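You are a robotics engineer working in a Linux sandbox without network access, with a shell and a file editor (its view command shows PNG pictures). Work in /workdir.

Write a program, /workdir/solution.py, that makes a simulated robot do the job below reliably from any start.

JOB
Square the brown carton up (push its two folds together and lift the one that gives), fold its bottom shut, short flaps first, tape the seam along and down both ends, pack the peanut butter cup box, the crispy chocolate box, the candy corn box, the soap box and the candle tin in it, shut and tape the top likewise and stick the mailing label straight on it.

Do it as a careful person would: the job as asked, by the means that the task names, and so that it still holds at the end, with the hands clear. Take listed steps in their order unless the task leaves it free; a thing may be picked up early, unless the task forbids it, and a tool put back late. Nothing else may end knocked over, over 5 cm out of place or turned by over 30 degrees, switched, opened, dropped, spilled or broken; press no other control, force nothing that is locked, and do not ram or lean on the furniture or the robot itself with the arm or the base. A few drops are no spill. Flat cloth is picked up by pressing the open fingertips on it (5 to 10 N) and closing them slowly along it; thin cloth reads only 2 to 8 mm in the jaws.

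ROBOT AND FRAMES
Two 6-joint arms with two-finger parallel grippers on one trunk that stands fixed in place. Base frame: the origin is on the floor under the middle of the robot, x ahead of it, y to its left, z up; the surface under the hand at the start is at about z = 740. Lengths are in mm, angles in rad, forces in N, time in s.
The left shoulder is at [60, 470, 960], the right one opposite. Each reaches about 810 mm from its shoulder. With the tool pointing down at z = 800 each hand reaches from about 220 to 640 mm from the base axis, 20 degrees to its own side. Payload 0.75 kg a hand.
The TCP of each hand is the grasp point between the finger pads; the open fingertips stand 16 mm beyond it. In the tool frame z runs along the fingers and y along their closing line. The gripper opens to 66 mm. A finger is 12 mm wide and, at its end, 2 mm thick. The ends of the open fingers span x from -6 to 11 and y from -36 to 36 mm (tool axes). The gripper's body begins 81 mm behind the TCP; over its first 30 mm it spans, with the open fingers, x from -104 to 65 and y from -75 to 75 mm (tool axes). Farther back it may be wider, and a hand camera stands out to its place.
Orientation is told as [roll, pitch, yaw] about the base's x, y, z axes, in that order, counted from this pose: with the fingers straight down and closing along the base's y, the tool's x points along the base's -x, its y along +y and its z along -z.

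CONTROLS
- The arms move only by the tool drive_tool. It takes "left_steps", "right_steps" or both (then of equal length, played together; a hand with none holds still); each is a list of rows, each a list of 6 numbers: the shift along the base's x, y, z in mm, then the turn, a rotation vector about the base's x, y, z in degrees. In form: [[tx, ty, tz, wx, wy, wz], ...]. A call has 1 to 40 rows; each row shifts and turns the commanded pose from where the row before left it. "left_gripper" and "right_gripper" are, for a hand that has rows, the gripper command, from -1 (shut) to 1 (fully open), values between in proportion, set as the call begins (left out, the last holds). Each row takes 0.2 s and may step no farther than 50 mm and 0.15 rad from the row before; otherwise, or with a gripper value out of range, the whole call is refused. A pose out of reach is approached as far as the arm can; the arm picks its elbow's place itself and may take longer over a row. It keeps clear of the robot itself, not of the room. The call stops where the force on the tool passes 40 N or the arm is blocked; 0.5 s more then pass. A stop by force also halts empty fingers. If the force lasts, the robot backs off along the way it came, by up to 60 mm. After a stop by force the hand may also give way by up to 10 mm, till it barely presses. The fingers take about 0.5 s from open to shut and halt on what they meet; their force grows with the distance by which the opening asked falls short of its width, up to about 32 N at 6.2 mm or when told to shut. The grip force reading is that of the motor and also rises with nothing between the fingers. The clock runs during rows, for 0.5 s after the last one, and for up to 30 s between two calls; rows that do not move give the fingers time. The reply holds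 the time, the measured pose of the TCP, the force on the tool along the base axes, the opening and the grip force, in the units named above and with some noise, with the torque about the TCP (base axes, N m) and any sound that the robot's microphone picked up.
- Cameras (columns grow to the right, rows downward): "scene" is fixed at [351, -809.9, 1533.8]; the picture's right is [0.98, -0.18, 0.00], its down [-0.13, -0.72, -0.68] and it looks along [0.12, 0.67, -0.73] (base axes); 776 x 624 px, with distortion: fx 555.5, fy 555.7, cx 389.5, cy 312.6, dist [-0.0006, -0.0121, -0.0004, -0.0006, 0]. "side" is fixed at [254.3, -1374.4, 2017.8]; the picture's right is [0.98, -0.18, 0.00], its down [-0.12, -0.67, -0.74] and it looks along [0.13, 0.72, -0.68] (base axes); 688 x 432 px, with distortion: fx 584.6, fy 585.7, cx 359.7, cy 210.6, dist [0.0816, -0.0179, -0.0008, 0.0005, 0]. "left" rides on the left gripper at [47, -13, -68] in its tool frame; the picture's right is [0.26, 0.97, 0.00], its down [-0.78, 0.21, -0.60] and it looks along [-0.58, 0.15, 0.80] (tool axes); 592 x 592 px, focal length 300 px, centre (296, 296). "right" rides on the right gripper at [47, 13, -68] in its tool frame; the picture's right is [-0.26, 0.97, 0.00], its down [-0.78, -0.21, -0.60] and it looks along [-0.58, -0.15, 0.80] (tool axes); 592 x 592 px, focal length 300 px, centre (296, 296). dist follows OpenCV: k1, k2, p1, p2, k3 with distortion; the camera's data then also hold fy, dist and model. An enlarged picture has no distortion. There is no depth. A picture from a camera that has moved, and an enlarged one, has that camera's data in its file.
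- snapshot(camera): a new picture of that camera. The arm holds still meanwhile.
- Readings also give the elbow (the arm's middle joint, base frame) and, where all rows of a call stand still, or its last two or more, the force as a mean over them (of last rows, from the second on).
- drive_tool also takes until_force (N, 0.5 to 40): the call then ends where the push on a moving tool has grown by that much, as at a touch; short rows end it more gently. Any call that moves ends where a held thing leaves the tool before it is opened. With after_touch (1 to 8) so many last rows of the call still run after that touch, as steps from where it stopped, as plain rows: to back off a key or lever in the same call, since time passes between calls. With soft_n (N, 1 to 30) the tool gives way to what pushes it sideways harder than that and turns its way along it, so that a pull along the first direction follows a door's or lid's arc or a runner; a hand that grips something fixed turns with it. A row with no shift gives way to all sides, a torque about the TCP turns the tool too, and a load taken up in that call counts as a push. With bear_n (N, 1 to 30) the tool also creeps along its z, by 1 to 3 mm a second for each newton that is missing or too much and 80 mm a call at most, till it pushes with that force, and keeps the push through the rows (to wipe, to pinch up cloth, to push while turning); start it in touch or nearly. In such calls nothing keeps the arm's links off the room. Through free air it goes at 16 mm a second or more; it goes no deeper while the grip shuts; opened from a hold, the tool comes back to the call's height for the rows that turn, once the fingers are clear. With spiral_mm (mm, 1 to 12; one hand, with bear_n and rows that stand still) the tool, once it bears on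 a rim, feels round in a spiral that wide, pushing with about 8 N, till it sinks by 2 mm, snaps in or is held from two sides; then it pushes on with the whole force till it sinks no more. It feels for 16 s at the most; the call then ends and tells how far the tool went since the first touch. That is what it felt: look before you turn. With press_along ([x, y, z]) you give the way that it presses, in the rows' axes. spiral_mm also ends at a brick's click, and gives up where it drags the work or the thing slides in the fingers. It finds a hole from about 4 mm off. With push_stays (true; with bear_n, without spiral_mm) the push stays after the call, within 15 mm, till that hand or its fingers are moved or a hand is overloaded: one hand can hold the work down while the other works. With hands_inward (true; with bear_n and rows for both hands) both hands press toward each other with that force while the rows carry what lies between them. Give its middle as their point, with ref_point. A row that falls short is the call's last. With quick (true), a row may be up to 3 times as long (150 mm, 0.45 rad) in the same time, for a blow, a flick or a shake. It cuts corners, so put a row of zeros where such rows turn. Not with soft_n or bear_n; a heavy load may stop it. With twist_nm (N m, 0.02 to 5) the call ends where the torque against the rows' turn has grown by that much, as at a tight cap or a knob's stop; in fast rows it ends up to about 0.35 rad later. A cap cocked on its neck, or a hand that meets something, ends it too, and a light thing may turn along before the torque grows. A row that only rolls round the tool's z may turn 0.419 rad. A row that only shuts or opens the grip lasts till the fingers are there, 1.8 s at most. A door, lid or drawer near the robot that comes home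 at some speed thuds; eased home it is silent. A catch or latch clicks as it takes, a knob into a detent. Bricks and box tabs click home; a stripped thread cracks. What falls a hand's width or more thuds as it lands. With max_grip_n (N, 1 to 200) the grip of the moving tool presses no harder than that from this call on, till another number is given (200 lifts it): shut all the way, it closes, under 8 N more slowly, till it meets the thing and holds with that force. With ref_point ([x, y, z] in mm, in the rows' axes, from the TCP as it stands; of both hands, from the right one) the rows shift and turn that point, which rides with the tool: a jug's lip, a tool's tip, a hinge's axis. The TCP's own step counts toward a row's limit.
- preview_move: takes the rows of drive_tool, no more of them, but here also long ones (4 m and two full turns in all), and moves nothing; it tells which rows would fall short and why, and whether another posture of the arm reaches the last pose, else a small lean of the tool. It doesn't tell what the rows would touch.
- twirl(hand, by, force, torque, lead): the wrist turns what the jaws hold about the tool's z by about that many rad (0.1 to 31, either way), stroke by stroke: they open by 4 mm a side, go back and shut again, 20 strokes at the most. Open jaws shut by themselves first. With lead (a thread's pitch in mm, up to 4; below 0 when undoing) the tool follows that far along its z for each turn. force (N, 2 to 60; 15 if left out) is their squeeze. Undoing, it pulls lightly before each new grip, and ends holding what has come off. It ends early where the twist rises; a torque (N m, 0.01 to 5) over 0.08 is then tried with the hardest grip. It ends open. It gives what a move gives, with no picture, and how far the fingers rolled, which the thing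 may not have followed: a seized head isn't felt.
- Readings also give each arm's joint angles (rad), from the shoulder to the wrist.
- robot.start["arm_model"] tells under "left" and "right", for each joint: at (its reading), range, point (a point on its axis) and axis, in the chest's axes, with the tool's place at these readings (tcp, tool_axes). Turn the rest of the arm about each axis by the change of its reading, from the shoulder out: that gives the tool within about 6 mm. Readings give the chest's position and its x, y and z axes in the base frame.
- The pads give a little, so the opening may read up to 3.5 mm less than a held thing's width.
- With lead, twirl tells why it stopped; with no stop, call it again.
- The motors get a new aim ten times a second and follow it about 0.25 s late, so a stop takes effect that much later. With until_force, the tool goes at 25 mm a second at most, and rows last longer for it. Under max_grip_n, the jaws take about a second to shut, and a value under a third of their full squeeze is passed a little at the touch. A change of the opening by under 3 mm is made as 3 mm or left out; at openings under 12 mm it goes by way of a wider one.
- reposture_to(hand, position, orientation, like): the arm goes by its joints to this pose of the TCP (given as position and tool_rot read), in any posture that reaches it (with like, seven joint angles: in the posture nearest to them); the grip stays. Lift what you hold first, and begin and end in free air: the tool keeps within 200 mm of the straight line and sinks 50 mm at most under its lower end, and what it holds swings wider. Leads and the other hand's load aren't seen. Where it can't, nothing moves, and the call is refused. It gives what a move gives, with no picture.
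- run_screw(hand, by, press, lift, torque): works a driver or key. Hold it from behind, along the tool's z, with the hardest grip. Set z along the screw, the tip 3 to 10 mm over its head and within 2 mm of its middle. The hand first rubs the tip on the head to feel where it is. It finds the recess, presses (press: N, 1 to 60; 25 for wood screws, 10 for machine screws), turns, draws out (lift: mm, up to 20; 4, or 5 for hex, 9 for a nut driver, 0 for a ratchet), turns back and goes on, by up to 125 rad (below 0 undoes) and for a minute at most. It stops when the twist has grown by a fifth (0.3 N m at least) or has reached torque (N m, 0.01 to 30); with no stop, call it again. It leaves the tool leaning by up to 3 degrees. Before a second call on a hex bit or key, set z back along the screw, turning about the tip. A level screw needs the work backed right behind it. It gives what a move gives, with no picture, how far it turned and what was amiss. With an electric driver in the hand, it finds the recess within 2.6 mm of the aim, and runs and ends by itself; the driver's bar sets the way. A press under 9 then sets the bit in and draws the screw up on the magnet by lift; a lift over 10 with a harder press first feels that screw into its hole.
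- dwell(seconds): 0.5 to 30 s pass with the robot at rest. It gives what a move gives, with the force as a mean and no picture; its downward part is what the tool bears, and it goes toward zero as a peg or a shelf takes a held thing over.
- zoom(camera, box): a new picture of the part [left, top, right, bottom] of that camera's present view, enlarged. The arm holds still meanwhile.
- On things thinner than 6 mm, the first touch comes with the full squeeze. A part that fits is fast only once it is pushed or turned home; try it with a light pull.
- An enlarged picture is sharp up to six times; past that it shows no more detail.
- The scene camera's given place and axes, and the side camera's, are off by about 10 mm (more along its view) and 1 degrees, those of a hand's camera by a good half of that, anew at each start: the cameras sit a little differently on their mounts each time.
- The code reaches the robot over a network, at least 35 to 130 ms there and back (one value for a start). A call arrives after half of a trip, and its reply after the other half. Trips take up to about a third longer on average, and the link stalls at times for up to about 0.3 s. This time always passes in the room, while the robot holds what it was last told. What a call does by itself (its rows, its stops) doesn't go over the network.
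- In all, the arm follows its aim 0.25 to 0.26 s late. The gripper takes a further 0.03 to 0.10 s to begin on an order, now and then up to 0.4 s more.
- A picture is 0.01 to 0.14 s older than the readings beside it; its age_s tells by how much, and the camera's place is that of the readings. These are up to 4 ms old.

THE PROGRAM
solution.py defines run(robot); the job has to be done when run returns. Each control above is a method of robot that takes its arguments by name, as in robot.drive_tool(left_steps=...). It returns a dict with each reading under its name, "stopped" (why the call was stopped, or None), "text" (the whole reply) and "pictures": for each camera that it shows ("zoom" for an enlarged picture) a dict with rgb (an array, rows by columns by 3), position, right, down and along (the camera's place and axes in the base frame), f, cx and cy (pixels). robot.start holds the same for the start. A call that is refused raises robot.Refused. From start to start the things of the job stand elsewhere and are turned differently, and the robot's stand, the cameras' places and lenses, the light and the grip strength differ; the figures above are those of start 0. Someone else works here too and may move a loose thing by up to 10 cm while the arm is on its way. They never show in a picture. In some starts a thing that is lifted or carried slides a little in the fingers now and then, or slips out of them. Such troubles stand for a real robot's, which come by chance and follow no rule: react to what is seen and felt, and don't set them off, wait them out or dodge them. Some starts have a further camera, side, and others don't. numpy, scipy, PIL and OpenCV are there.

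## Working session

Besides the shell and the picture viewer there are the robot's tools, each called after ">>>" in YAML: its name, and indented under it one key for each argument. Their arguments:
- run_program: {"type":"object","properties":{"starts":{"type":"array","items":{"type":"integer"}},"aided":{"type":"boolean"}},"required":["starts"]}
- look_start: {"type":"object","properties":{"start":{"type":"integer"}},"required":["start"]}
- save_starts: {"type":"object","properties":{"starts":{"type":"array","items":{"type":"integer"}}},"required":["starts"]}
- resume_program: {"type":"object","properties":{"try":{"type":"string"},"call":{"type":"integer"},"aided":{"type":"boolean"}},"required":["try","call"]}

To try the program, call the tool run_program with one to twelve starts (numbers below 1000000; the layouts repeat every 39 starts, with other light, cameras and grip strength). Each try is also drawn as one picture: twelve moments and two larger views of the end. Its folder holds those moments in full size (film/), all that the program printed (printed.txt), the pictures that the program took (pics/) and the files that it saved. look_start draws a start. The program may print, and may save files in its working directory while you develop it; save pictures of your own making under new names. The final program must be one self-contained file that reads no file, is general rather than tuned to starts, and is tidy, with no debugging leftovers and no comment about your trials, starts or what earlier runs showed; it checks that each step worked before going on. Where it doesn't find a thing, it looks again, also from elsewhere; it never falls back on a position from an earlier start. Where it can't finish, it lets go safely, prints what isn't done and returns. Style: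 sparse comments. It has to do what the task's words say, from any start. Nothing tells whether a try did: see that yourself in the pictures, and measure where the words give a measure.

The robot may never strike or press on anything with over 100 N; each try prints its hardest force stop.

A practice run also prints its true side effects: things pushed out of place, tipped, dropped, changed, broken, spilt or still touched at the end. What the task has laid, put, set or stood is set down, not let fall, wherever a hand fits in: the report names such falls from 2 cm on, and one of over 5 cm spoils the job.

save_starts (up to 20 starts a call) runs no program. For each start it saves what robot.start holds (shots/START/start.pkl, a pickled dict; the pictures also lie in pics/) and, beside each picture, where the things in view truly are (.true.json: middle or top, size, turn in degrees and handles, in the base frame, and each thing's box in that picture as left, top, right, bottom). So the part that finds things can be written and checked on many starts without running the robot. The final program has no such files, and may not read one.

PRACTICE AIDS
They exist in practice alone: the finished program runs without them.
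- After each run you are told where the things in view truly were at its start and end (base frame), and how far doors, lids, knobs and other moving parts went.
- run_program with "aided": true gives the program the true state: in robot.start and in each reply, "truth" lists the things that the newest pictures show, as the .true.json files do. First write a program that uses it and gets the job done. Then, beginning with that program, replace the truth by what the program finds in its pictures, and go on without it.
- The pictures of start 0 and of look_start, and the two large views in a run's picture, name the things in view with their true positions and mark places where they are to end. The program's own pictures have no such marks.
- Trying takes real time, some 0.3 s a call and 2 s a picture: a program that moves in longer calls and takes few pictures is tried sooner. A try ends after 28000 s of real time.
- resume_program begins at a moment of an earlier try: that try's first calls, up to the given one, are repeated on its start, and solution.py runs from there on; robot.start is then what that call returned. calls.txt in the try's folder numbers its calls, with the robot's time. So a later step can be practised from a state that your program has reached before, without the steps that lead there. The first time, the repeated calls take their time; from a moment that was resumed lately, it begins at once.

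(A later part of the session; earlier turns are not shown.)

View /workdir/v/a.png

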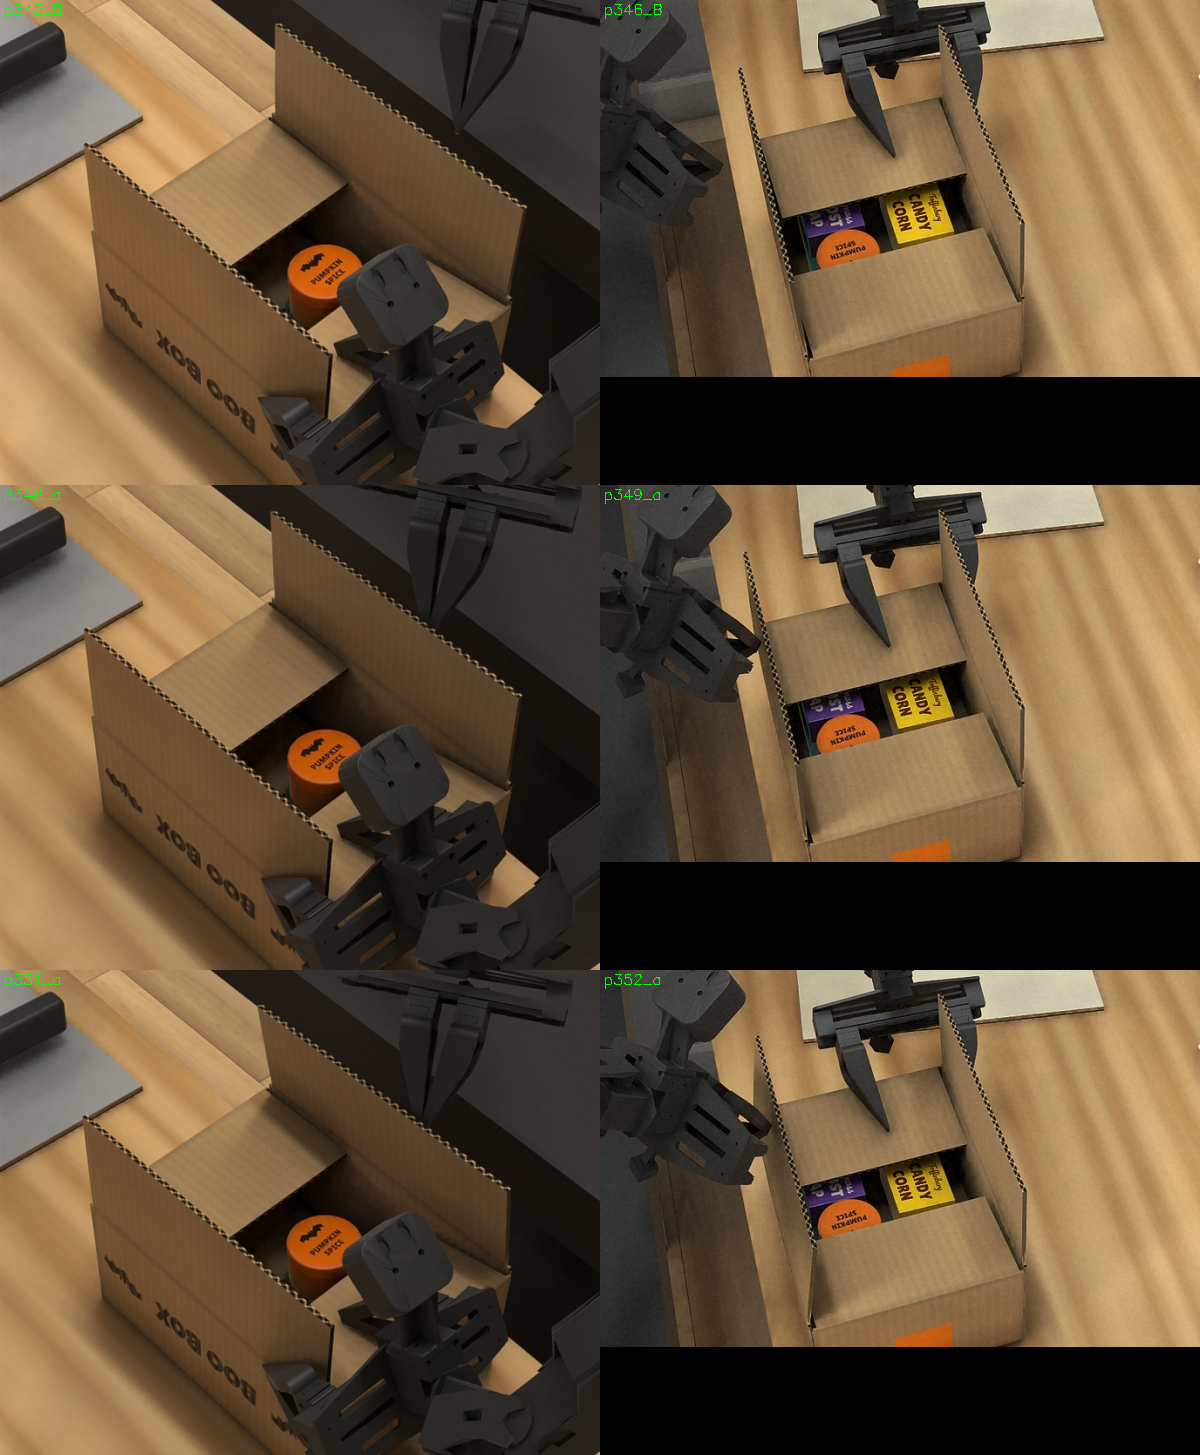

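```bash
cd /workdir && cat src/f_job.py
```

```text
# ---------------------------------------------------------------- the job

class Job(Rig):
    def __init__(self, robot):
        super().__init__(robot)
        self.bench, self.box, self.shape, self.angles = None, None, 'flat', {}
        self.slant, self.grasp, self.gun_home = 2, None, None

    # ------------------------------------------------------------ looking and moving about

    @property
    def rim(self):
        return RIM[self.shape]

    def look(self, hands=HANDS):
        return [View(self.arms[h], self.call('snapshot', camera=h)['pictures'][h]) for h in hands]

    def clear_height(self):
        shut = self.shape in RIM and min(self.angles.values(), default=0) > 40
        return max(850, HEIGHT[self.shape] + (-5 if shut else 25))

    def approach(self, poses, **options):
        self.swing({h: raised(h, pose, self.clear_height()) for h, pose in poses.items()}, **options)
        self.move(poses, speed=22)
        self.settle(poses)

    def rise(self, hands=HANDS):
        for h in hands:
            self.arms[h].trim = ZERO
        self.move({h: raised(h, self.arms[h].goal, self.clear_height()) for h in hands})

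    def withdraw(self, hand):
        free = Pose(self.arms[hand].goal.p + 12 * Z, self.arms[hand].goal.R)
        self.move({hand: [free, free.back(50)]}, speed=15)
        self.swing({hand: raised(hand, station(hand, 0), self.clear_height())})

    def inspect(self, shape=None, guess=None):
        """Both hands go to where they see the carton, and it is found anew."""
        self.shape, guess = shape or self.shape, guess or self.box
        self.rise()
        for turn in (0, 22, -18):
            self.swing(by_hand(lambda h: lookout(h, guess, HEIGHT[self.shape], turn)), left_gripper=1, right_gripper=1)
            if self.find_carton(self.look(), guess):
                return
        raise Trouble('the carton is not to be seen')

    def survey(self):
        views = []
        for h in HANDS:
            self.reposture(h, station(h, 0))
        for index in range(6):
            self.swing(by_hand(lambda h: station(h, index)), left_gripper=1, right_gripper=1)
            views += self.look()
        self.calibrate(views)
        self.find_things(views)
        self.gun_home = self.bench.gun
        self.inspect()

    def calibrate(self, views):
        for h, (offsets, mount_error) in calibration(views).items():
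            arm = self.arms[h]
            arm.q, arm.offsets, arm.mount_error = arm.q + offsets - arm.offsets, offsets, mount_error
            arm.goal = forward(h, arm.q)

    # ------------------------------------------------------------ squaring and turning

    def slide_flat(self, spot):
        flat = self.box
        self.approach(by_hand(lambda h: on_flat(h, flat, 14)))
        self.move(by_hand(lambda h: on_flat(h, flat, 0, 6)), speed=6)
        self.move(both(lambda h, s: on_flat(h, flat.toward(spot, s), 0, 6), (0.5, 1)), speed=6, turn=1.5)
        self.move(by_hand(lambda h: on_flat(h, spot, 20)), speed=10)
        self.inspect(guess=spot)

    def square_up(self, height):
        """Pushes the folds together, lifts the right one, and shears the walls past square so that they stay."""
        first, flat = self.slant, self.box.moved(0, 85 * cos(self.slant) - 85)
        shift = self.bench.shift_for_tube(flat, self.spot) * (first < 60)
        left, right = self.arms.values()

        def pose(h, angle, gap=0, above=0, force=1):
            place = flat.moved(0, -np.interp(angle, [max(first, 28), max(first, 76) + 1], [0, shift]))
            if h == 'left':
                return backing(place, angle, gap, above, force)
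            return raising(place, angle, gap, above + (height if first < 8 else -4), force)
        self.approach(by_hand(lambda h: pose(h, first, 9, 14, 0)), left_gripper=-1, right_gripper=1)
        self.move(by_hand(lambda h: pose(h, first, 6, 0, 0)), speed=4)
        self.settle(HANDS if first < 8 else (), 1.2)
        self.move(by_hand(lambda h: pose(h, first, force=0.3)), speed=3)
        if abs((left.error - right.error) @ flat.t) > 13:
            raise Trouble('a finger has slipped over its fold')
        self.move(by_hand(lambda h: pose(h, first)))
        if first < 8:
            before = (left.error - right.error) @ flat.t
            self.move(both(pose, steps(first, 22, 2)))
            if not -4.5 < (left.error - right.error) @ flat.t - before < 12:
                self.move(both(lambda h, angle: pose(h, angle, force=0.3), steps(22, first, 3)))
                raise Trouble('the fold does not give')
        self.shape = 'tube'
        self.move(both(pose, steps(max(first, 22), 90, 3)))
        self.move({'left': [pose('left', 90, *way, 0) for way in ((25, 10), (90, 90), (150, 190))]})
        self.move({'right': [pose('right', angle) for angle in steps(90, 137, 4)]})
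        self.wait(8)
        self.move({'right': [pose('right', angle, force=angle / 50 - 1.8) for angle in steps(135, 105, 6)]
                   + [pose('right', 100, 10, 50, 0)]})
        self.inspect(guess=flat.moved(0, 85 - shift))

    def tip_up(self, spot):
        """Takes the lying carton by its near short flaps and stands it on its far end."""
        box, shape = self.box, 'bottom up' if self.shape == 'tube' else 'upright'
        depth = HALF_DEPTH + (FLAP if self.shape == 'tube' else SKIN)
        style = pinch_style(spot, depth)
        self.approach(by_hand(lambda h: pinching(h, box, depth, style, out=62)))
        self.move(both(lambda h, out: pinching(h, box, depth, style, out=out), (16, 0)), speed=12, turn=4)
        self.grip(HANDS, 0, 4, max_grip_n=200)
        for arm in self.arms.values():
            arm.loads = [(-Z, TIP)]
        self.move(both(lambda h, angle: pinching(h, box.toward(spot, angle / 90), depth, style, angle, 18),
                       steps(0, 90, 6)), speed=14, turn=4)
        self.shape, self.angles = shape, {}
        for arm in self.arms.values():
            arm.loads = []
        self.move(by_hand(lambda h: pinching(h, spot, depth, style, 90, -1)), speed=4)
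        self.grip(HANDS, 66, 3)
        self.move(by_hand(lambda h: raised(h, pinching(h, spot, depth, style, 90, out=25), HEIGHT[shape] - 15)))
        self.inspect(guess=spot)

    def twist(self, spot):
        """Turns the standing carton on the table, by two of its corners."""
        box, rim = self.box, self.rim
        self.approach(by_hand(lambda h: caging(h, box, rim, 22, 10)))
        self.move(by_hand(lambda h: caging(h, box, rim)), speed=8)
        self.move(both(lambda h, share: caging(h, box.toward(spot, share), rim), steps(0, 1, 0.1)[1:]), speed=10, turn=3)
        self.move(by_hand(lambda h: caging(h, spot, rim, 25, 10)), speed=12)
        self.inspect(guess=spot)

    def tip_over(self, spot):
        """Clamps the carton that stands bottom up between the hands and lays it on a long side."""
        box = self.box
        self.approach(by_hand(lambda h: clamping(h, box, out=25)), left_gripper=0.33, right_gripper=0.33)
        self.move(both(lambda h, push: clamping(h, box, out=push[0], force=push[1]), [(3, 0), (0, 6)]), speed=6)
        for arm in self.arms.values():
            arm.loads = [(-Z, TIP)]
        self.move(both(lambda h, angle: clamping(h, box.toward(spot, angle / 90), angle, 18, force=6), steps(0, 90, 6)),
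                  speed=10, turn=4)
        self.shape = 'on its side'
        for arm in self.arms.values():
            arm.loads = []
        self.move(by_hand(lambda h: clamping(h, spot, 90, force=6)), speed=4)
        self.move(both(lambda h, out: clamping(h, spot, 90, out / 3, out), (3, 30)), speed=8)
        self.inspect(guess=spot)

    # ------------------------------------------------------------ folding

    def fold_short_flaps(self, depths):
        """A flap stays down only when it has been bent well past level for a while."""
        box, rim = self.box, self.rim
        first = by_hand(lambda h: min(self.angles['short', h], 85))

        def pose(h, share, out=0):
            return on_short_flap(h, box, rim, first[h] + (depths[h] - first[h]) * share, out)
        self.approach(by_hand(lambda h: pose(h, 0, 22)))
        self.move(both(pose, steps(0, 1, 0.05)), speed=10)
        self.wait(10)
        self.move(by_hand(lambda h: [on_short_flap(h, box, rim, depths[h] * share, 6) for share in steps(1, 0.55, 0.1)]))
        self.inspect()

    def fold_long_flaps(self):
        box, rim = self.box, self.rim
        first = by_hand(lambda h: min(self.angles['long', h], 60))
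        self.approach(by_hand(lambda h: on_long_flap(h, box, rim, first[h], 28)), left_gripper=-1, right_gripper=-1)
        self.move(both(lambda h, s: on_long_flap(h, box, rim, first[h] + (90 - first[h]) * s), steps(0, 1, 0.08)), speed=10)
        self.hold_long_flaps()

    def fold_long_flaps_over_contents(self):
        """The short flap over the treats springs back, so it is held till the near long flap lies over it."""
        box, rim, along = self.box, self.rim, 45

        def long(h, angle, **how):
            return on_long_flap(h, box, rim, angle, along=along, **how)

        def balance(angle):
            return min(angle / 8, 2 * cos(angle))
        short, first = self.angles['short', 'left'], by_hand(lambda h: min(self.angles['long', h], 60))
        self.approach({'left': bracing(box, rim, short, 22), 'right': long('right', first['right'], out=28)},
                      left_gripper=1, right_gripper=-1)
        self.move({'left': [bracing(box, rim, angle) for angle in steps(short, 97, 8)]}, speed=10)
        angles = steps(first['right'], 90, 7)
        self.move({'left': [bracing(box, rim, 97, side=balance(angle)) for angle in angles],
                   'right': [long('right', angle) for angle in angles]}, speed=10)
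        free = bracing(box, rim, 88, 4)
        self.move({'left': [free, free + 90 * box.t + 35 * Z], 'right': long('right', 90, press=3)}, speed=15)
        self.rise(['left'])
        self.approach({'left': long('left', first['left'], out=28)}, left_gripper=-1)
        angles = steps(first['left'], 90, 7)
        self.move({'left': [long('left', angle) for angle in angles],
                   'right': [long('right', 90, press=3, side=balance(angle)) for angle in angles]}, speed=10)
        self.hold_long_flaps(along)

    def hold_long_flaps(self, along=0):
        box, rim = self.box, self.rim
        self.move(by_hand(lambda h: on_long_flap(h, box, rim, 90, press=2, along=along)))
        self.wait(10)
        self.move(both(lambda h, angle: on_long_flap(h, box, rim, angle, 6, along=along), steps(90, 40, 10)))
        self.inspect()

    # ------------------------------------------------------------ taping

    def take_gun(self):
        right, plain = self.arms['right'], Grasp(0)
        self.swing({'right': plain.lying(self.bench.gun, 150)})
        for above in (150, 60):
            self.move({'right': plain.lying(self.bench.gun, above)})
            self.settle(['right'])
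            if not self.find_gun(self.look(['right'])):
                raise Trouble('the tape gun is not to be seen')
        gun = self.bench.gun
        self.move({'right': plain.lying(gun, 40)}, speed=12)
        self.move({'right': plain.lying(gun)}, speed=7)
        self.settle(['right'])
        self.grip(['right'], 0, 5, max_grip_n=200)
        if not 17 < right.opening < 26:
            raise Trouble('the handle of the tape gun is not in the hand')
        self.grasp = Grasp(4)
        right.loads = self.grasp.loads
        self.move({'right': [plain.lying(gun, above) for above in (25, 60, 100, 150)]}, speed=10)

    def return_gun(self):
        right, grasp, home = self.arms['right'], self.grasp, self.gun_home
        self.swing({'right': grasp.lying(home, 170)}, 4, 40)
        self.move({'right': [grasp.lying(home, above) for above in (110, 70, 35)]}, speed=15)
        self.settle(['right'])
        self.move({'right': grasp.lying(home)}, speed=5)
        right.loads, right.point, self.grasp, self.bench.gun = [], TIP, None, home
        self.move({'right': right.goal})
        self.grip(['right'], 66, 4)
        self.move({'right': [grasp.lying(home, above) for above in (30, 70, 120)]}, speed=15)

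    def roll(self, points, force=ZERO, steer=None):
        """Rolls the gun through the points, and then corrects its course along the axes given."""
        self.move({'right': [self.grasp.rolling(self.box, *point, force) for point in points]}, speed=5, turn=1.6)
        self.correct('right', self.box.n if steer is None else steer, 0.5)

    def roll_along_wall(self, points, side):
        t, z, lean = points[0]
        self.roll([(t + 3 * side, z, lean)], steer=[self.box.n, Z])
        for point in points:
            self.roll([point], -5.3 * side * Y, [self.box.n, Z] if side < 0 else None)

    def face_wall(self, point):
        self.move({'right': self.grasp.rolling(self.box, *point)}, speed=10, turn=3)
        self.settle(['right'], 3)

    def run_tape(self):
        box, rim, right = self.box, self.rim, self.arms['right']
        top = rim + SKIN
        first_end, seam, second_end = tape_track(top)
        z = seam[0][1]
        self.swing({'right': self.grasp.rolling(box, -175, max(top - 30, 875), 0),
                    'left': watching('left', box.at(0, -130, top), box.yaw + 75, 290, top + 190)}, 4, 40)
        self.find_grasp(self.look())
        right.point, right.loads = self.grasp.roller, self.grasp.loads
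        self.approach({'left': straddling(box, rim, 56)})
        self.move({'left': straddling(box, rim, 0, 8)}, speed=7)

        self.face_wall((-148, *first_end[0][1:]))
        self.roll_along_wall(first_end, -1)
        self.roll([(-139, top - 6, -18), (-139, z + 10, -10), (-114, z + 9, -4)], steer=[box.n, box.t])
        right.trim = right.trim * (1, 1, 0)
        for point in seam[:3]:
            self.roll([point], -7 * Z)
        self.withdraw('left')
        for point in seam[3:]:
            self.roll([point], -7 * Z)
        cells = self.heard.count('rip')
        self.roll([(116, z + 8, 42), (148, z + 8, 42)])
        self.face_wall((146, *second_end[0][1:]))

        self.approach({'left': steadying(box, rim, 14)})
        self.move({'left': steadying(box, rim, 0, 8)}, speed=6)
        self.roll_along_wall(second_end[:1], 1)
        t, z, lean = second_end[0]
        self.roll([(t + 4, z, lean)])
        self.roll_along_wall(second_end[1:], 1)
        z = second_end[-1][1]
        for force in (6, 7):
            if self.heard.count('rip') < cells + 3:
                z -= 4
                self.roll([(t, z, lean)], -force * Y)
        self.roll([(t, z, 37)], -5 * Y)
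        self.move({'right': self.grasp.rolling(box, t + 12, z + 18, 35)}, speed=6)
        self.withdraw('left')
        self.move({'right': [self.grasp.rolling(box, *point) for point in
                             [(t + 20, top + 30, 25), (0, top + 40, 20), (-110, top + 40, 10)]]}, speed=20, turn=4)

    def tape(self):
        self.take_gun()
        self.run_tape()
        self.return_gun()
        self.inspect()

    # ------------------------------------------------------------ packing

    def locate(self, treat):
        for turn in (0, 35, -35):
            place = self.bench.treats[treat]
            heading = bearing(SHOULDER['left'] - place.at()) + turn
            self.swing({'left': watching('left', place.at(z=760), heading, 110, 1020)}, left_gripper=1)
            if self.find_treat(treat, self.look(['left'])):
                return
        raise Trouble(f'the {treat.name} is not to be seen')

    def pick(self, treat, lean):
        """Comes down on the treat, looking once more from just above it."""
        for _ in range(4):
            place = self.bench.treats[treat]
            inward = bearing(SHOULDER['left'] - place.at())
            yaw = inward if treat.length == treat.width else inward + wrap(place.yaw - inward, 180)
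            if lean == treat.lean:
                yaw = 120 + wrap(yaw - 120, 180)
            pose = holding(treat, place.at(z=self.bench.level(place)), rot(Z, yaw), lean)
            if norm((self.arms['left'].goal.p - pose.p)[:2]) > 20:
                self.swing({'left': raised('left', pose, 860)})
            self.move({'left': pose + 42 * Z})
            self.settle(['left'])
            if not self.find_treat(treat, self.look(['left'])):
                raise Trouble(f'the {treat.name} is gone')
            if self.bench.treats[treat].near(place, 3, 360 if treat.length == treat.width else 5):
                break
        self.move({'left': pose}, speed=8)
        self.grip(['left'], 0, 3, max_grip_n=18)
        if abs(self.arms['left'].opening - treat.width) > 6:
            raise Trouble(f'the {treat.name} is not in the hand')
        self.move({'left': pose + 55 * Z}, speed=12)

    def bring_nearer(self, treat, lean):
        spot = self.bench.spot_for_treat(treat, self.box)
        self.pick(treat, lean)
        pose = holding(treat, spot.at(z=self.bench.level(spot)), spot.R, lean)
        self.move({'left': [pose + 55 * Z, pose + 12 * Z]}, speed=18)
        self.settle(['left'])
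        self.move({'left': pose + -Z}, speed=4)
        self.grip(['left'], 66, 3)
        self.move({'left': pose + 70 * Z})
        self.bench.treats[treat] = spot

    def pack(self, treat):
        self.locate(treat)
        place = self.bench.treats[treat]
        inward = bearing(SHOULDER['left'] - place.at())
        R = rot(Z, inward if treat.length == treat.width else inward + wrap(place.yaw - inward, 180))
        lean = easiest(lambda lean: strain('left', holding(treat, place.at(z=BOARD), R, lean)) - 8, range(0, 50, 4))
        if lean:
            self.bring_nearer(treat, lean + 4)
        self.pick(treat, treat.lean)
        box, floor, entry = self.box, TABLE + 7.5 + treat.base, 42 + treat.offset
        self.move({'left': raised('left', self.arms['left'].goal, 975)})
        self.swing({'left': stowing(treat, box, entry, 942)})
        self.settle(['left'])
        self.move({'left': stowing(treat, box, entry if treat.offset else treat.t, floor + 40)}, speed=20)
        self.move({'left': stowing(treat, box, treat.t - 8, floor + 8)}, speed=10)
        self.settle(['left'])
        self.move({'left': stowing(treat, box, treat.t, floor - 1)}, speed=4)
        self.grip(['left'], treat.width + 9, 3)
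        del self.bench.treats[treat]
        self.move({'left': stowing(treat, box, treat.t, floor + 25)}, speed=8)
        self.move({'left': [stowing(treat, box, entry if treat.offset else treat.t, floor + 60),
                            stowing(treat, box, entry, 938)]})
        self.inspect()

    # ------------------------------------------------------------ labelling

    def label(self):
        top = self.rim + SKIN
        for turn in (0, 30, -30):
            label = self.bench.label
            self.swing({'right': watching('right', label.at(z=LABEL_Z), label.yaw + 180 + turn, 110, 1040)})
            if self.find_label(self.look(['right'])):
                break
        else:
            raise Trouble('the label is not to be seen')
        label, spot = self.bench.label, self.box.moved(-40, 0, 90)
        self.approach({'right': holding_label(label, LABEL_Z, 35)}, right_gripper=0.55)
        self.move({'right': holding_label(label, LABEL_Z, 0, -2)}, speed=8)
        self.settle(['right'], 1.5)
        self.grip(['right'], 0, 4, max_grip_n=200)
        self.move({'right': [holding_label(label, LABEL_Z, *way) for way in ((-5, 20), (-14, 55), (-14, 115))]}, speed=10)
        self.swing({'right': holding_label(spot, top, -24, 95), 'left': patting(spot, top, 90, 110)})
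        self.move({'right': holding_label(spot, top, -24, 66)})
        self.settle(['right'], 1.5)
        aim_at = self.find_label_in_hand(self.look(), spot)
        self.move({'right': holding_label(aim_at, top, -24, 66)})
        self.settle(['right'], 1.5)
        self.move({'right': [holding_label(aim_at, top, *way) for way in ((-24, 55), (-12, 35), (-4, 18), (0, 2))]}, speed=5)
        self.move({'left': patting(spot, top, 38, 15)}, left_gripper=0.3)
        self.pat(spot, 38)
        self.pat(spot, 0)
        self.grip(['right'], 16)
        self.move({'right': [holding_label(aim_at, top, 30), holding_label(aim_at, top, 60, 10)]}, speed=6)
        self.move({'right': holding_label(aim_at, top, 110, 90)})
        self.pat(spot, -38)
        self.inspect()

    def pat(self, spot, along):
        top = self.rim + SKIN
        self.move({'left': [raised('left', self.arms['left'].goal, top + 20), patting(spot, top, along, 20)]}, speed=12)
        self.move({'left': patting(spot, top, along, 0, 6)}, speed=7)

    # ------------------------------------------------------------ the steps

    def step_square(self):
        self.spot = self.bench.spot_for_bottom()
        for _ in range(2):
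            spot = self.bench.spot_for_flat(self.box, self.spot)
            if not spot.near(self.box, 5, 2):
                self.slide_flat(spot)
        self.square_up(0)

    def step_stand(self):
        self.tip_up(self.spot)

    def step_bottom_short(self):
        self.fold_short_flaps({'left': 150, 'right': 150})

    def step_bottom_long(self):
        self.fold_long_flaps()

    def step_twist(self):
        self.twist(self.bench.spot_for_taping(self.box, self.rim))

    def step_turn_over(self):
        self.twist(self.spot)
        self.spot = self.bench.spot_for_packing()
        self.tip_over(self.bench.spot_for_lying(self.spot))

    def step_pack(self):
        for treat in TREATS:
            self.pack(treat)

    def step_top_short(self):
        self.fold_short_flaps({'left': 100, 'right': 150})

    STEPS = ['survey', 'step_square', 'step_stand', 'step_bottom_short', 'step_bottom_long', 'step_twist', 'tape',
             'step_turn_over', 'step_stand', 'step_pack', 'step_top_short', 'fold_long_flaps_over_contents',
             'step_twist', 'tape', 'label']
```

```bash
cd /workdir && cat src/d_paths.py src/e_plan.py
```

```text
# ---------------------------------------------------------------- poses

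GRIPPER_BODY = vec([65, 12, -96], [65, -12, -96], [25, 75, -100], [25, -75, -100], [-113, 0, -140], [35, 0, -200])


def leaning(heading, lean, roll=0):
    """Fingers down, the wrist leaning toward a heading; unrolled, the hand's camera is on the low side."""
    return rot(Z, heading) @ rot(Y, lean) @ FORWARD @ rot(Z, roll)


def bearing(v):
    return np.degrees(np.arctan2(v[1], v[0]))


def strain(hand, pose, loads=()):
    """Above zero, the pose is near the end of what the arm can do; roughly in mm."""
    q, body = inverse(hand, pose), pose.p + GRIPPER_BODY @ pose.R.T
    return max(stretch(hand, pose) - 575, 200 * (0.15 - joint_room(q)), 100 * (0.3 - q[4]),
               400 * (shoulder_moment(hand, q, loads) - 1.47),
               PLATFORM_EDGE + 6 - body[body[:, 2] < PLATFORM_TOP + 6, 0].min(initial=1000))


def easiest(cost, choices):
    """The first choice that costs nothing, else the cheapest."""
    costs = []
    for choice in choices:
        costs.append(cost(choice))
        if costs[-1] <= 0:
            return choice
    return choices[int(np.argmin(costs))]


def reachable(hand, make, choices):
    return make(easiest(lambda choice: strain(hand, make(choice)), choices))


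def both(make, values):
    return by_hand(lambda h: [make(h, value) for value in values])


def raised(hand, pose, z):
    """The pose lifted till the fingertips are at z, and drawn toward the shoulder where that is out of reach."""
    pose = Pose(pose.p + max(0, z - pose.at(TIP)[2]) * Z, pose.R)
    inward = (SHOULDER[hand] - pose.at(-WRIST * Z)) * (1, 1, 0)
    return pose + 1.15 * max(0, stretch(hand, pose) - 580) * unit(inward)


def watching(hand, target, heading, distance, height):
    """The pose that shows a target in the part of the picture that the fingers leave free."""
    R = leaning(heading + 5 * SIDE[hand], np.degrees(np.arctan2(distance, height - target[2])) - 13)
    return placed(vec(*target[:2], height) + distance * rot(Z, heading) @ X, R, point=MOUNT_AT[hand])


def lookout(hand, place, top, turn=0):
    heading = bearing(SHOULDER[hand] - place.at()) + (turn - 12) * SIDE[hand]
    target, height = place.at(z=(TABLE + top) / 2), max(1060, top + 165)
    return reachable(hand, lambda distance: watching(hand, target, heading, distance, height), (250, 275, 300, 325))


def station(hand, index):
    """Poses that show the whole table from differing postures."""
    x, y, z, about_x, about_y, about_z = [(400, 330, 1010, 0, 0, 0), (420, 400, 960, -28, 12, -35),
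                                          (430, 190, 970, -25, -18, -10), (350, 260, 1050, 18, -10, -55),
                                          (470, 250, 950, 10, 15, 25), (400, 150, 1030, -35, -5, -60)][index]
    s = SIDE[hand]
    return Pose(vec(x, s * y, z), rot(Z, s * about_z) @ from_rotvec(np.radians([s * about_x, about_y, 0])) @ DOWN)


SQUEEZE = [10, 20, 40, 60, 90, 115], [16, 11, 8, 7, 4.5, 1]


def on_flat(hand, flat, above=0, force=0):
    return flat.tip((0, 110 * SIDE[hand], 752 + above), leaning(90 * SIDE[hand], 33), -force * Z)


def backing(flat, angle, gap=0, above=0, force=1):
    """The shut left fingers at the fold that stays on the table, while the walls stand at that angle."""
    push = -np.interp(angle, *SQUEEZE) * Y + np.interp(angle, [14, 28], [1, 0]) * vec(0, 2.5, -4)
    return flat.tip((0, HALF_FLAT + 3 * sin(angle) + gap, np.interp(angle, [20, 32, 90], [742, 744, 749]) + above),
                    rot(X, -np.interp(angle, [40, 85], [30, 46])) @ DOWN, force * push, vec(4, -2, 16))


def raising(flat, angle, gap=0, above=0, force=1):
    """One right fingertip in the hinge of the fold that gives, the other one over the upper wall."""
    p = -4, -36 - 170 * cos(angle) - gap, 741.5 + 170 * sin(angle) + above
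    down = np.interp(angle, [10, 26, 45, 80, 90, 135], [0, 1.5, 3.5, 5, 10, 9])
    R = rot(X, 9) @ rot(Y, -np.interp(angle, [25, 70], [0, 28])) @ DOWN
    return flat.tip(p, R, force * (np.interp(angle, *SQUEEZE) * Y - down * Z), vec(8, -33, 16))


PINCHES = [(26, 25, 0), (21, 25, 0), (16, 25, 0), (11, 25, 0), (7, 25, 0), (7, 12, 4), (7, 0, 8)]


def pinching(hand, box, depth, style, angle=0, lift=0, out=0):
    """On the near short flaps of the lying carton, tipped up by that angle; it reaches depth beyond its middle."""
    tilt, height, splay = style
    tilt = 25 if out and not angle else tilt
    R, bend = box.R @ rot(Y, angle), rot(Z, -splay * SIDE[hand] * angle / 90)
    centre = box.at(z=TABLE + depth * sin(angle) + (HALF_N + SKIN) * cos(angle) + lift)
    axes = R @ bend @ leaning(180, 90 - tilt)
    return placed(centre + R @ (vec(-47, HALF_T * SIDE[hand], height) - 36 * bend @ X) - out * axes[:, 2], axes)


def clamping(hand, box, angle=0, lift=0, out=0, force=0):
    """On the end walls of the carton that stands bottom up, tipped away from the robot by that angle."""
    s, R = SIDE[hand], box.R @ rot(Y, angle)
    centre = box.at(z=TABLE + (HALF_DEPTH + FLAP) * cos(angle) + (HALF_N + SKIN) * sin(angle) + lift)
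    return placed(centre + R @ vec(-55, s * (HALF_T + SKIN + out), 9), R @ leaning(90 * s, 90), R @ (-s * force * Y))


def on_short_flap(hand, box, rim, angle, out=0):
    s, radius = SIDE[hand], 52
    normal = vec(0, s * cos(angle), sin(angle))
    p = vec(0, s * (HALF_T - radius * sin(angle)), rim - 4 + radius * cos(angle)) + (4 + out) * normal
    force = 0 if out else np.interp(angle, [0, 15, 90, 150], [0, 1.5, 3, 3.5])
    return box.tip(p, leaning(90 * s, min(45, 154 - angle), 180), -force * normal)


def bracing(box, rim, angle, out=0, side=0):
    """One left finger on the short flap, the other one outside the far long flap."""
    pose = on_short_flap('left', box, rim, angle, out)
    return placed(pose.at(TIP) + (63 - 3 * side) * box.n, box.R @ leaning(90, 62), pose.F - side * box.n)


def on_long_flap(hand, box, rim, angle, out=0, press=0, along=0, side=0):
    s = SIDE[hand]

    def make(heading, angle=90):
        normal = vec(s * cos(angle), 0, sin(angle))
        p = vec(s * (HALF_N - 62 * sin(angle)), along + 18 * s, rim + 62 * cos(angle)) + (3 + out) * normal
        force = press + (0 if out else np.interp(angle, [0, 15, 90], [0, 1.5, 3.5]))
        return box.tip(p, leaning(heading, 47), -force * normal - s * side * X)
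    headings = range(70, 125, 5) if hand == 'left' else range(-150, -180, -5)
    return make(easiest(lambda heading: max(strain(hand, make(heading, a)) for a in (0, 90)), headings), angle)


def caging(hand, box, rim, out=0, above=0):
    """The open fingers on either side of the corner that is nearest to the hand's shoulder."""
    s = SIDE[hand]

    def make(choice):
        angle, lean = choice
        middle = vec(HALF_N + SKIN - 33 * sin(angle), HALF_T + SKIN - 33 * cos(angle))
        p = s * (middle + (out + 6) * vec(cos(angle), sin(angle)))
        return box.tip((*p, rim - 20 + above), leaning(angle + 90 - 90 * s, lean))
    return reachable(hand, make, [(45, 15), (50, 22), (55, 29), (60, 36), (65, 43), (68, 50)])


def straddling(box, rim, above=0, force=0):
    return box.tip((0, 70, rim + SKIN + above), leaning(90, 30), -force * Z)


def steadying(box, rim, above=0, force=0):
    def make(choice):
        return box.tip((60, choice[0], rim + SKIN + above), leaning(choice[1], 40), -force * Z)
    return reachable('left', make, [(0, 15), (0, 30), (10, 40), (20, 45)])


class Grasp:
    """Where the tape gun is in the right hand: its roller and its axes, in tool axes."""
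    ON_HANDLE = Pose(vec(-184, 33, -9), rot(Y, -38) @ DOWN @ rot(Z, 180))

    def __init__(self, pivot=8, slide=ZERO):
        self.pivot, self.slide = pivot, slide
        self.R = rot(Y, -pivot) @ self.ON_HANDLE.R.T
        self.roller = slide - self.R @ self.ON_HANDLE.p
        self.loads = [(-4.5 * Z, self.roller + self.R @ vec(-112, 45, 0))]

    def rolling(self, box, t, z, lean, force=ZERO):
        """The roller in the seam's plane, the handle leaning ahead."""
        gun = rot(X, -lean) @ np.column_stack([-Z, -Y, -X])
        return box.tip((0, t, z), gun @ self.R.T, force, self.roller)

    def lying(self, gun, above=0):
        """The gun on its side; the hand is canted round the handle, which keeps the wrist from straightening."""
        def make(cant):
            handle = self.ON_HANDLE.p
            return gun.tip(handle + (GUN_Z + above) * Z, rot(X, -cant) @ self.R.T, point=self.roller + self.R @ handle)

        def wrist_turn(cant):
            return 3.65 - inverse('right', make(cant) + -above * Z)[3] % (2 * np.pi)
        return make(easiest(wrist_turn, range(0, 18, 2)) + 0.15 * above)


def holding(treat, base, R, lean):
    """On a treat whose underside has its middle at base."""
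    return placed(base + R @ vec(-treat.offset, 0, treat.height - 16), R @ leaning(0, lean))


def stowing(treat, box, t, z):
    """The treat is rolled, so that the gripper's body stays in the middle of the opening."""
    s, roll = np.sign(treat.n), 18
    base = box.at(treat.n + 2 * s, t, z + treat.width / 2 * sin(roll))
    return holding(treat, base, box.R @ rot(Y, -roll * s) @ rot(Z, 90), treat.lean)


def holding_label(place, z, back=0, rise=0):
    """The label's near third between the fingertips, bent up by 30 degrees; place and z are those of the flat label."""
    return place.tip((-40 - back, 0, z + 12 + rise), rot(Y, 30) @ rot(Z, -40) @ aim(X, x=Y))


def patting(place, z, along, above=0, force=0):
    def make(lean, above=20, force=0):
        return place.tip((along, 0, z + above), leaning(0, lean), -force * Z)
    return make(easiest(lambda lean: strain('left', make(lean)), range(30, 51, 4)), above, force)


# ---------------------------------------------------------------- where to work

def best_place(wishes, start):
    """The place near the given one at which the wishes, each above zero where unmet, are met best."""
    def misfit(x):
        return norm(np.r_[np.maximum(wishes(Place(*x)), 0), 0.04 * (x - start.values) * (1, 1, 3)])
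    x = start.values
    for size in (30, 12):
        simplex = x + size * vec([0, 0, 0], [1, 0, 0], [0, 1, 0], [0, 0, 0.25])
        x = minimize(misfit, x, method='Nelder-Mead', options=dict(initial_simplex=simplex, xatol=1, fatol=0.2)).x
    return Place(*x)


def strains(poses):
    return [strain(h, pose) for h in HANDS for pose in poses[h]]


def pinch_style(spot, depth):
    return easiest(lambda style: max(strain(h, pinching(h, spot, depth, style, 90, 12)) for h in HANDS), PINCHES)


def tape_track(top):
    """The roller's t, z and the handle's lean: up the first end, along the seam and down the other end."""
    wall, z = HALF_T + SKIN + ROLLER, top + ROLLER
    return ([(-wall, top - drop, -18) for drop in (50, 35, 20, 6)],
            [(t, z, np.interp(t, [-112, -55, 116], [-4, 15, 42])) for t in (-112, -85, -55, -20, 15, 50, 80, 116)],
            [(wall, top - drop, 51) for drop in (9, 23, 38, 54)])


class Bench:
    """What is known of the table and of the things on it."""

    def __init__(self, edge, boards, gun, label, treats):
        self.edge, self.boards, self.gun, self.label, self.treats = edge, boards, gun, label, treats

    def treat_outlines(self, but=None):
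        return [(place, (t.length / 2, t.width / 2)) for t, place in self.treats.items() if t is not but]

    def crowding(self, place, half, overhang, margin=12):
        corners = place.corners(half)
        others = self.boards + self.treat_outlines() + [(self.gun.moved(-141, 50), (153, 62))]
        return [2 * excess for excess in [-overhang - self.edge.local(corners)[:, 0].min(),
                                          max(margin - apart(place, half, *other) for other in others)]]

    def room_to_stand(self, box, overhang):
        corners = box.corners(FOOTPRINT)
        return self.crowding(box, FOOTPRINT, overhang) + [2 * (PLATFORM_EDGE + 8 - corners[:, 0].min()),
                                                          (-8 - self.edge.local(corners)[:, 0].min()) / 10]

    def room_to_pinch(self, box, depth, spot):
        style = pinch_style(spot, depth)
        corners = box.corners((HALF_DEPTH + FLAP, HALF_T))
        return [PLATFORM_EDGE + 8 - corners[:, 0].min()] + strains(
            both(lambda h, out: pinching(h, box, depth, style, out=out), (0, 62)))

    def room_to_fold(self, box, rim):
        return (strains(both(lambda h, angle: on_short_flap(h, box, rim, angle), (0, 150)))
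                + strains(both(lambda h, angle: on_long_flap(h, box, rim, angle), (0,)))
                + strains(both(lambda h, out: caging(h, box, rim, out), (0,))))

    def room_to_set_down(self, box, depth):
        style = pinch_style(box, depth)
        return strains(both(lambda h, out: pinching(h, box, depth, style, 90, 12, out), (0,)))

    def middle(self, yaw=0):
        return Place(385, 0, yaw)

    def shift_for_tube(self, flat, spot):
        return np.clip(flat.at(0, 85)[1] - spot.c[1], 80, 170)

    def spot_for_flat(self, flat, spot):
        def wishes(flat):
            shift, fingers = self.shift_for_tube(flat, spot), (50, HALF_FLAT + 24)
            return (self.crowding(flat, (HALF_OPEN, HALF_FLAT), 70, 3) + self.crowding(flat, fingers, 70, 0)
                    + [2 * (ROLL - flat.moved(0, -HALF_FLAT - 30).gap((52, 30), self.gun.at(*ROLL_AT)))]
                    + [max(-apart(flat, (50, HALF_FLAT + 45), *other) for other in self.treat_outlines())]
                    + [strain('left', backing(flat, 2)), strain('left', backing(flat.moved(0, -shift), 90))]
                    + [strain('right', raising(flat, 2)), strain('right', raising(flat.moved(0, -shift), 137))]
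                    + self.room_to_pinch(flat.moved(0, 85 - shift), HALF_DEPTH + FLAP, spot))
        if max(wishes(flat)) <= 4:
            return flat
        return best_place(wishes, Place(425, flat.c[1], 0))

    def spot_for_bottom(self):
        return best_place(lambda box: self.room_to_stand(box, 30) + self.room_to_fold(box, RIM['bottom up'])
                          + self.room_to_set_down(box, HALF_DEPTH + FLAP), self.middle())

    def spot_for_taping(self, now, rim):
        grasp, (first_end, seam, second_end) = Grasp(10), tape_track(rim + SKIN)
        track = [(-148, *first_end[0][1:]), seam[0], seam[2], (144, *second_end[0][1:]), second_end[-1]]

        def wishes(box):
            return (self.room_to_stand(box, 65) + self.room_to_stand(now.toward(box, 0.6), 80)
                    + [1.5 * strain('right', grasp.rolling(box, *point), grasp.loads) for point in track]
                    + [strain('left', straddling(box, rim)), strain('left', steadying(box, rim))]
                    + strains(both(lambda h, out: caging(h, box, rim, out), (0,))))
        return best_place(wishes, self.middle(54))

    def spot_for_lying(self, spot):
        def wishes(box):
            return (self.crowding(box, (HALF_DEPTH + SKIN, HALF_T), 10) + self.crowding(box.moved(-43), (94, 124), 110)
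                    + self.room_to_pinch(box, HALF_DEPTH + SKIN, spot)
                    + strains(both(lambda h, out: clamping(h, box, 90, out=out), (0,))))
        return best_place(wishes, Place(max(425, spot.c[0]), spot.c[1], 0))

    def spot_for_packing(self):
        def wishes(box):
            return (self.room_to_stand(box, 45) + self.room_to_fold(box, RIM['upright'])
                    + self.room_to_set_down(box, HALF_DEPTH + SKIN)
                    + [strain('left', stowing(treat, box, 42, 940)) for treat in TREATS[:2]]
                    + [122 - min(box.gap(FOOTPRINT, place.at()) for place in self.treats.values())])
        return best_place(wishes, self.middle())

    def spot_for_treat(self, treat, box):
        """A free and level place within easy reach of the left hand."""
        def cost(place):
            half = (treat.length / 2 + 5, 62)
            own = (treat.length / 2, treat.width / 2)
            return max([5 - self.edge.local(place.corners(own))[:, 0].min(), 40 - apart(place, half, box, FOOTPRINT)]
                       + [-apart(place, half, *other) for other in self.treat_outlines(but=treat)]
                       + [min(4 - apart(place, own, *board), 4 + board[0].gap(board[1], place.corners(own)).max())
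                          for board in self.boards])
        start = self.treats[treat]
        places = [Place(x, y, bearing(SHOULDER['left'] - vec(x, y, 0)))
                  for x in range(300, 600, 15) for y in range(200, 620, 15)
                  if norm(SHOULDER['left'][:2] - (x, y)) < 540]
        return easiest(cost, sorted(places, key=lambda place: norm(place.c - start.c)))

    def level(self, place):
        return BOARD if any(board.gap(half, place.at()) < 0 for board, half in self.boards) else TABLE
```

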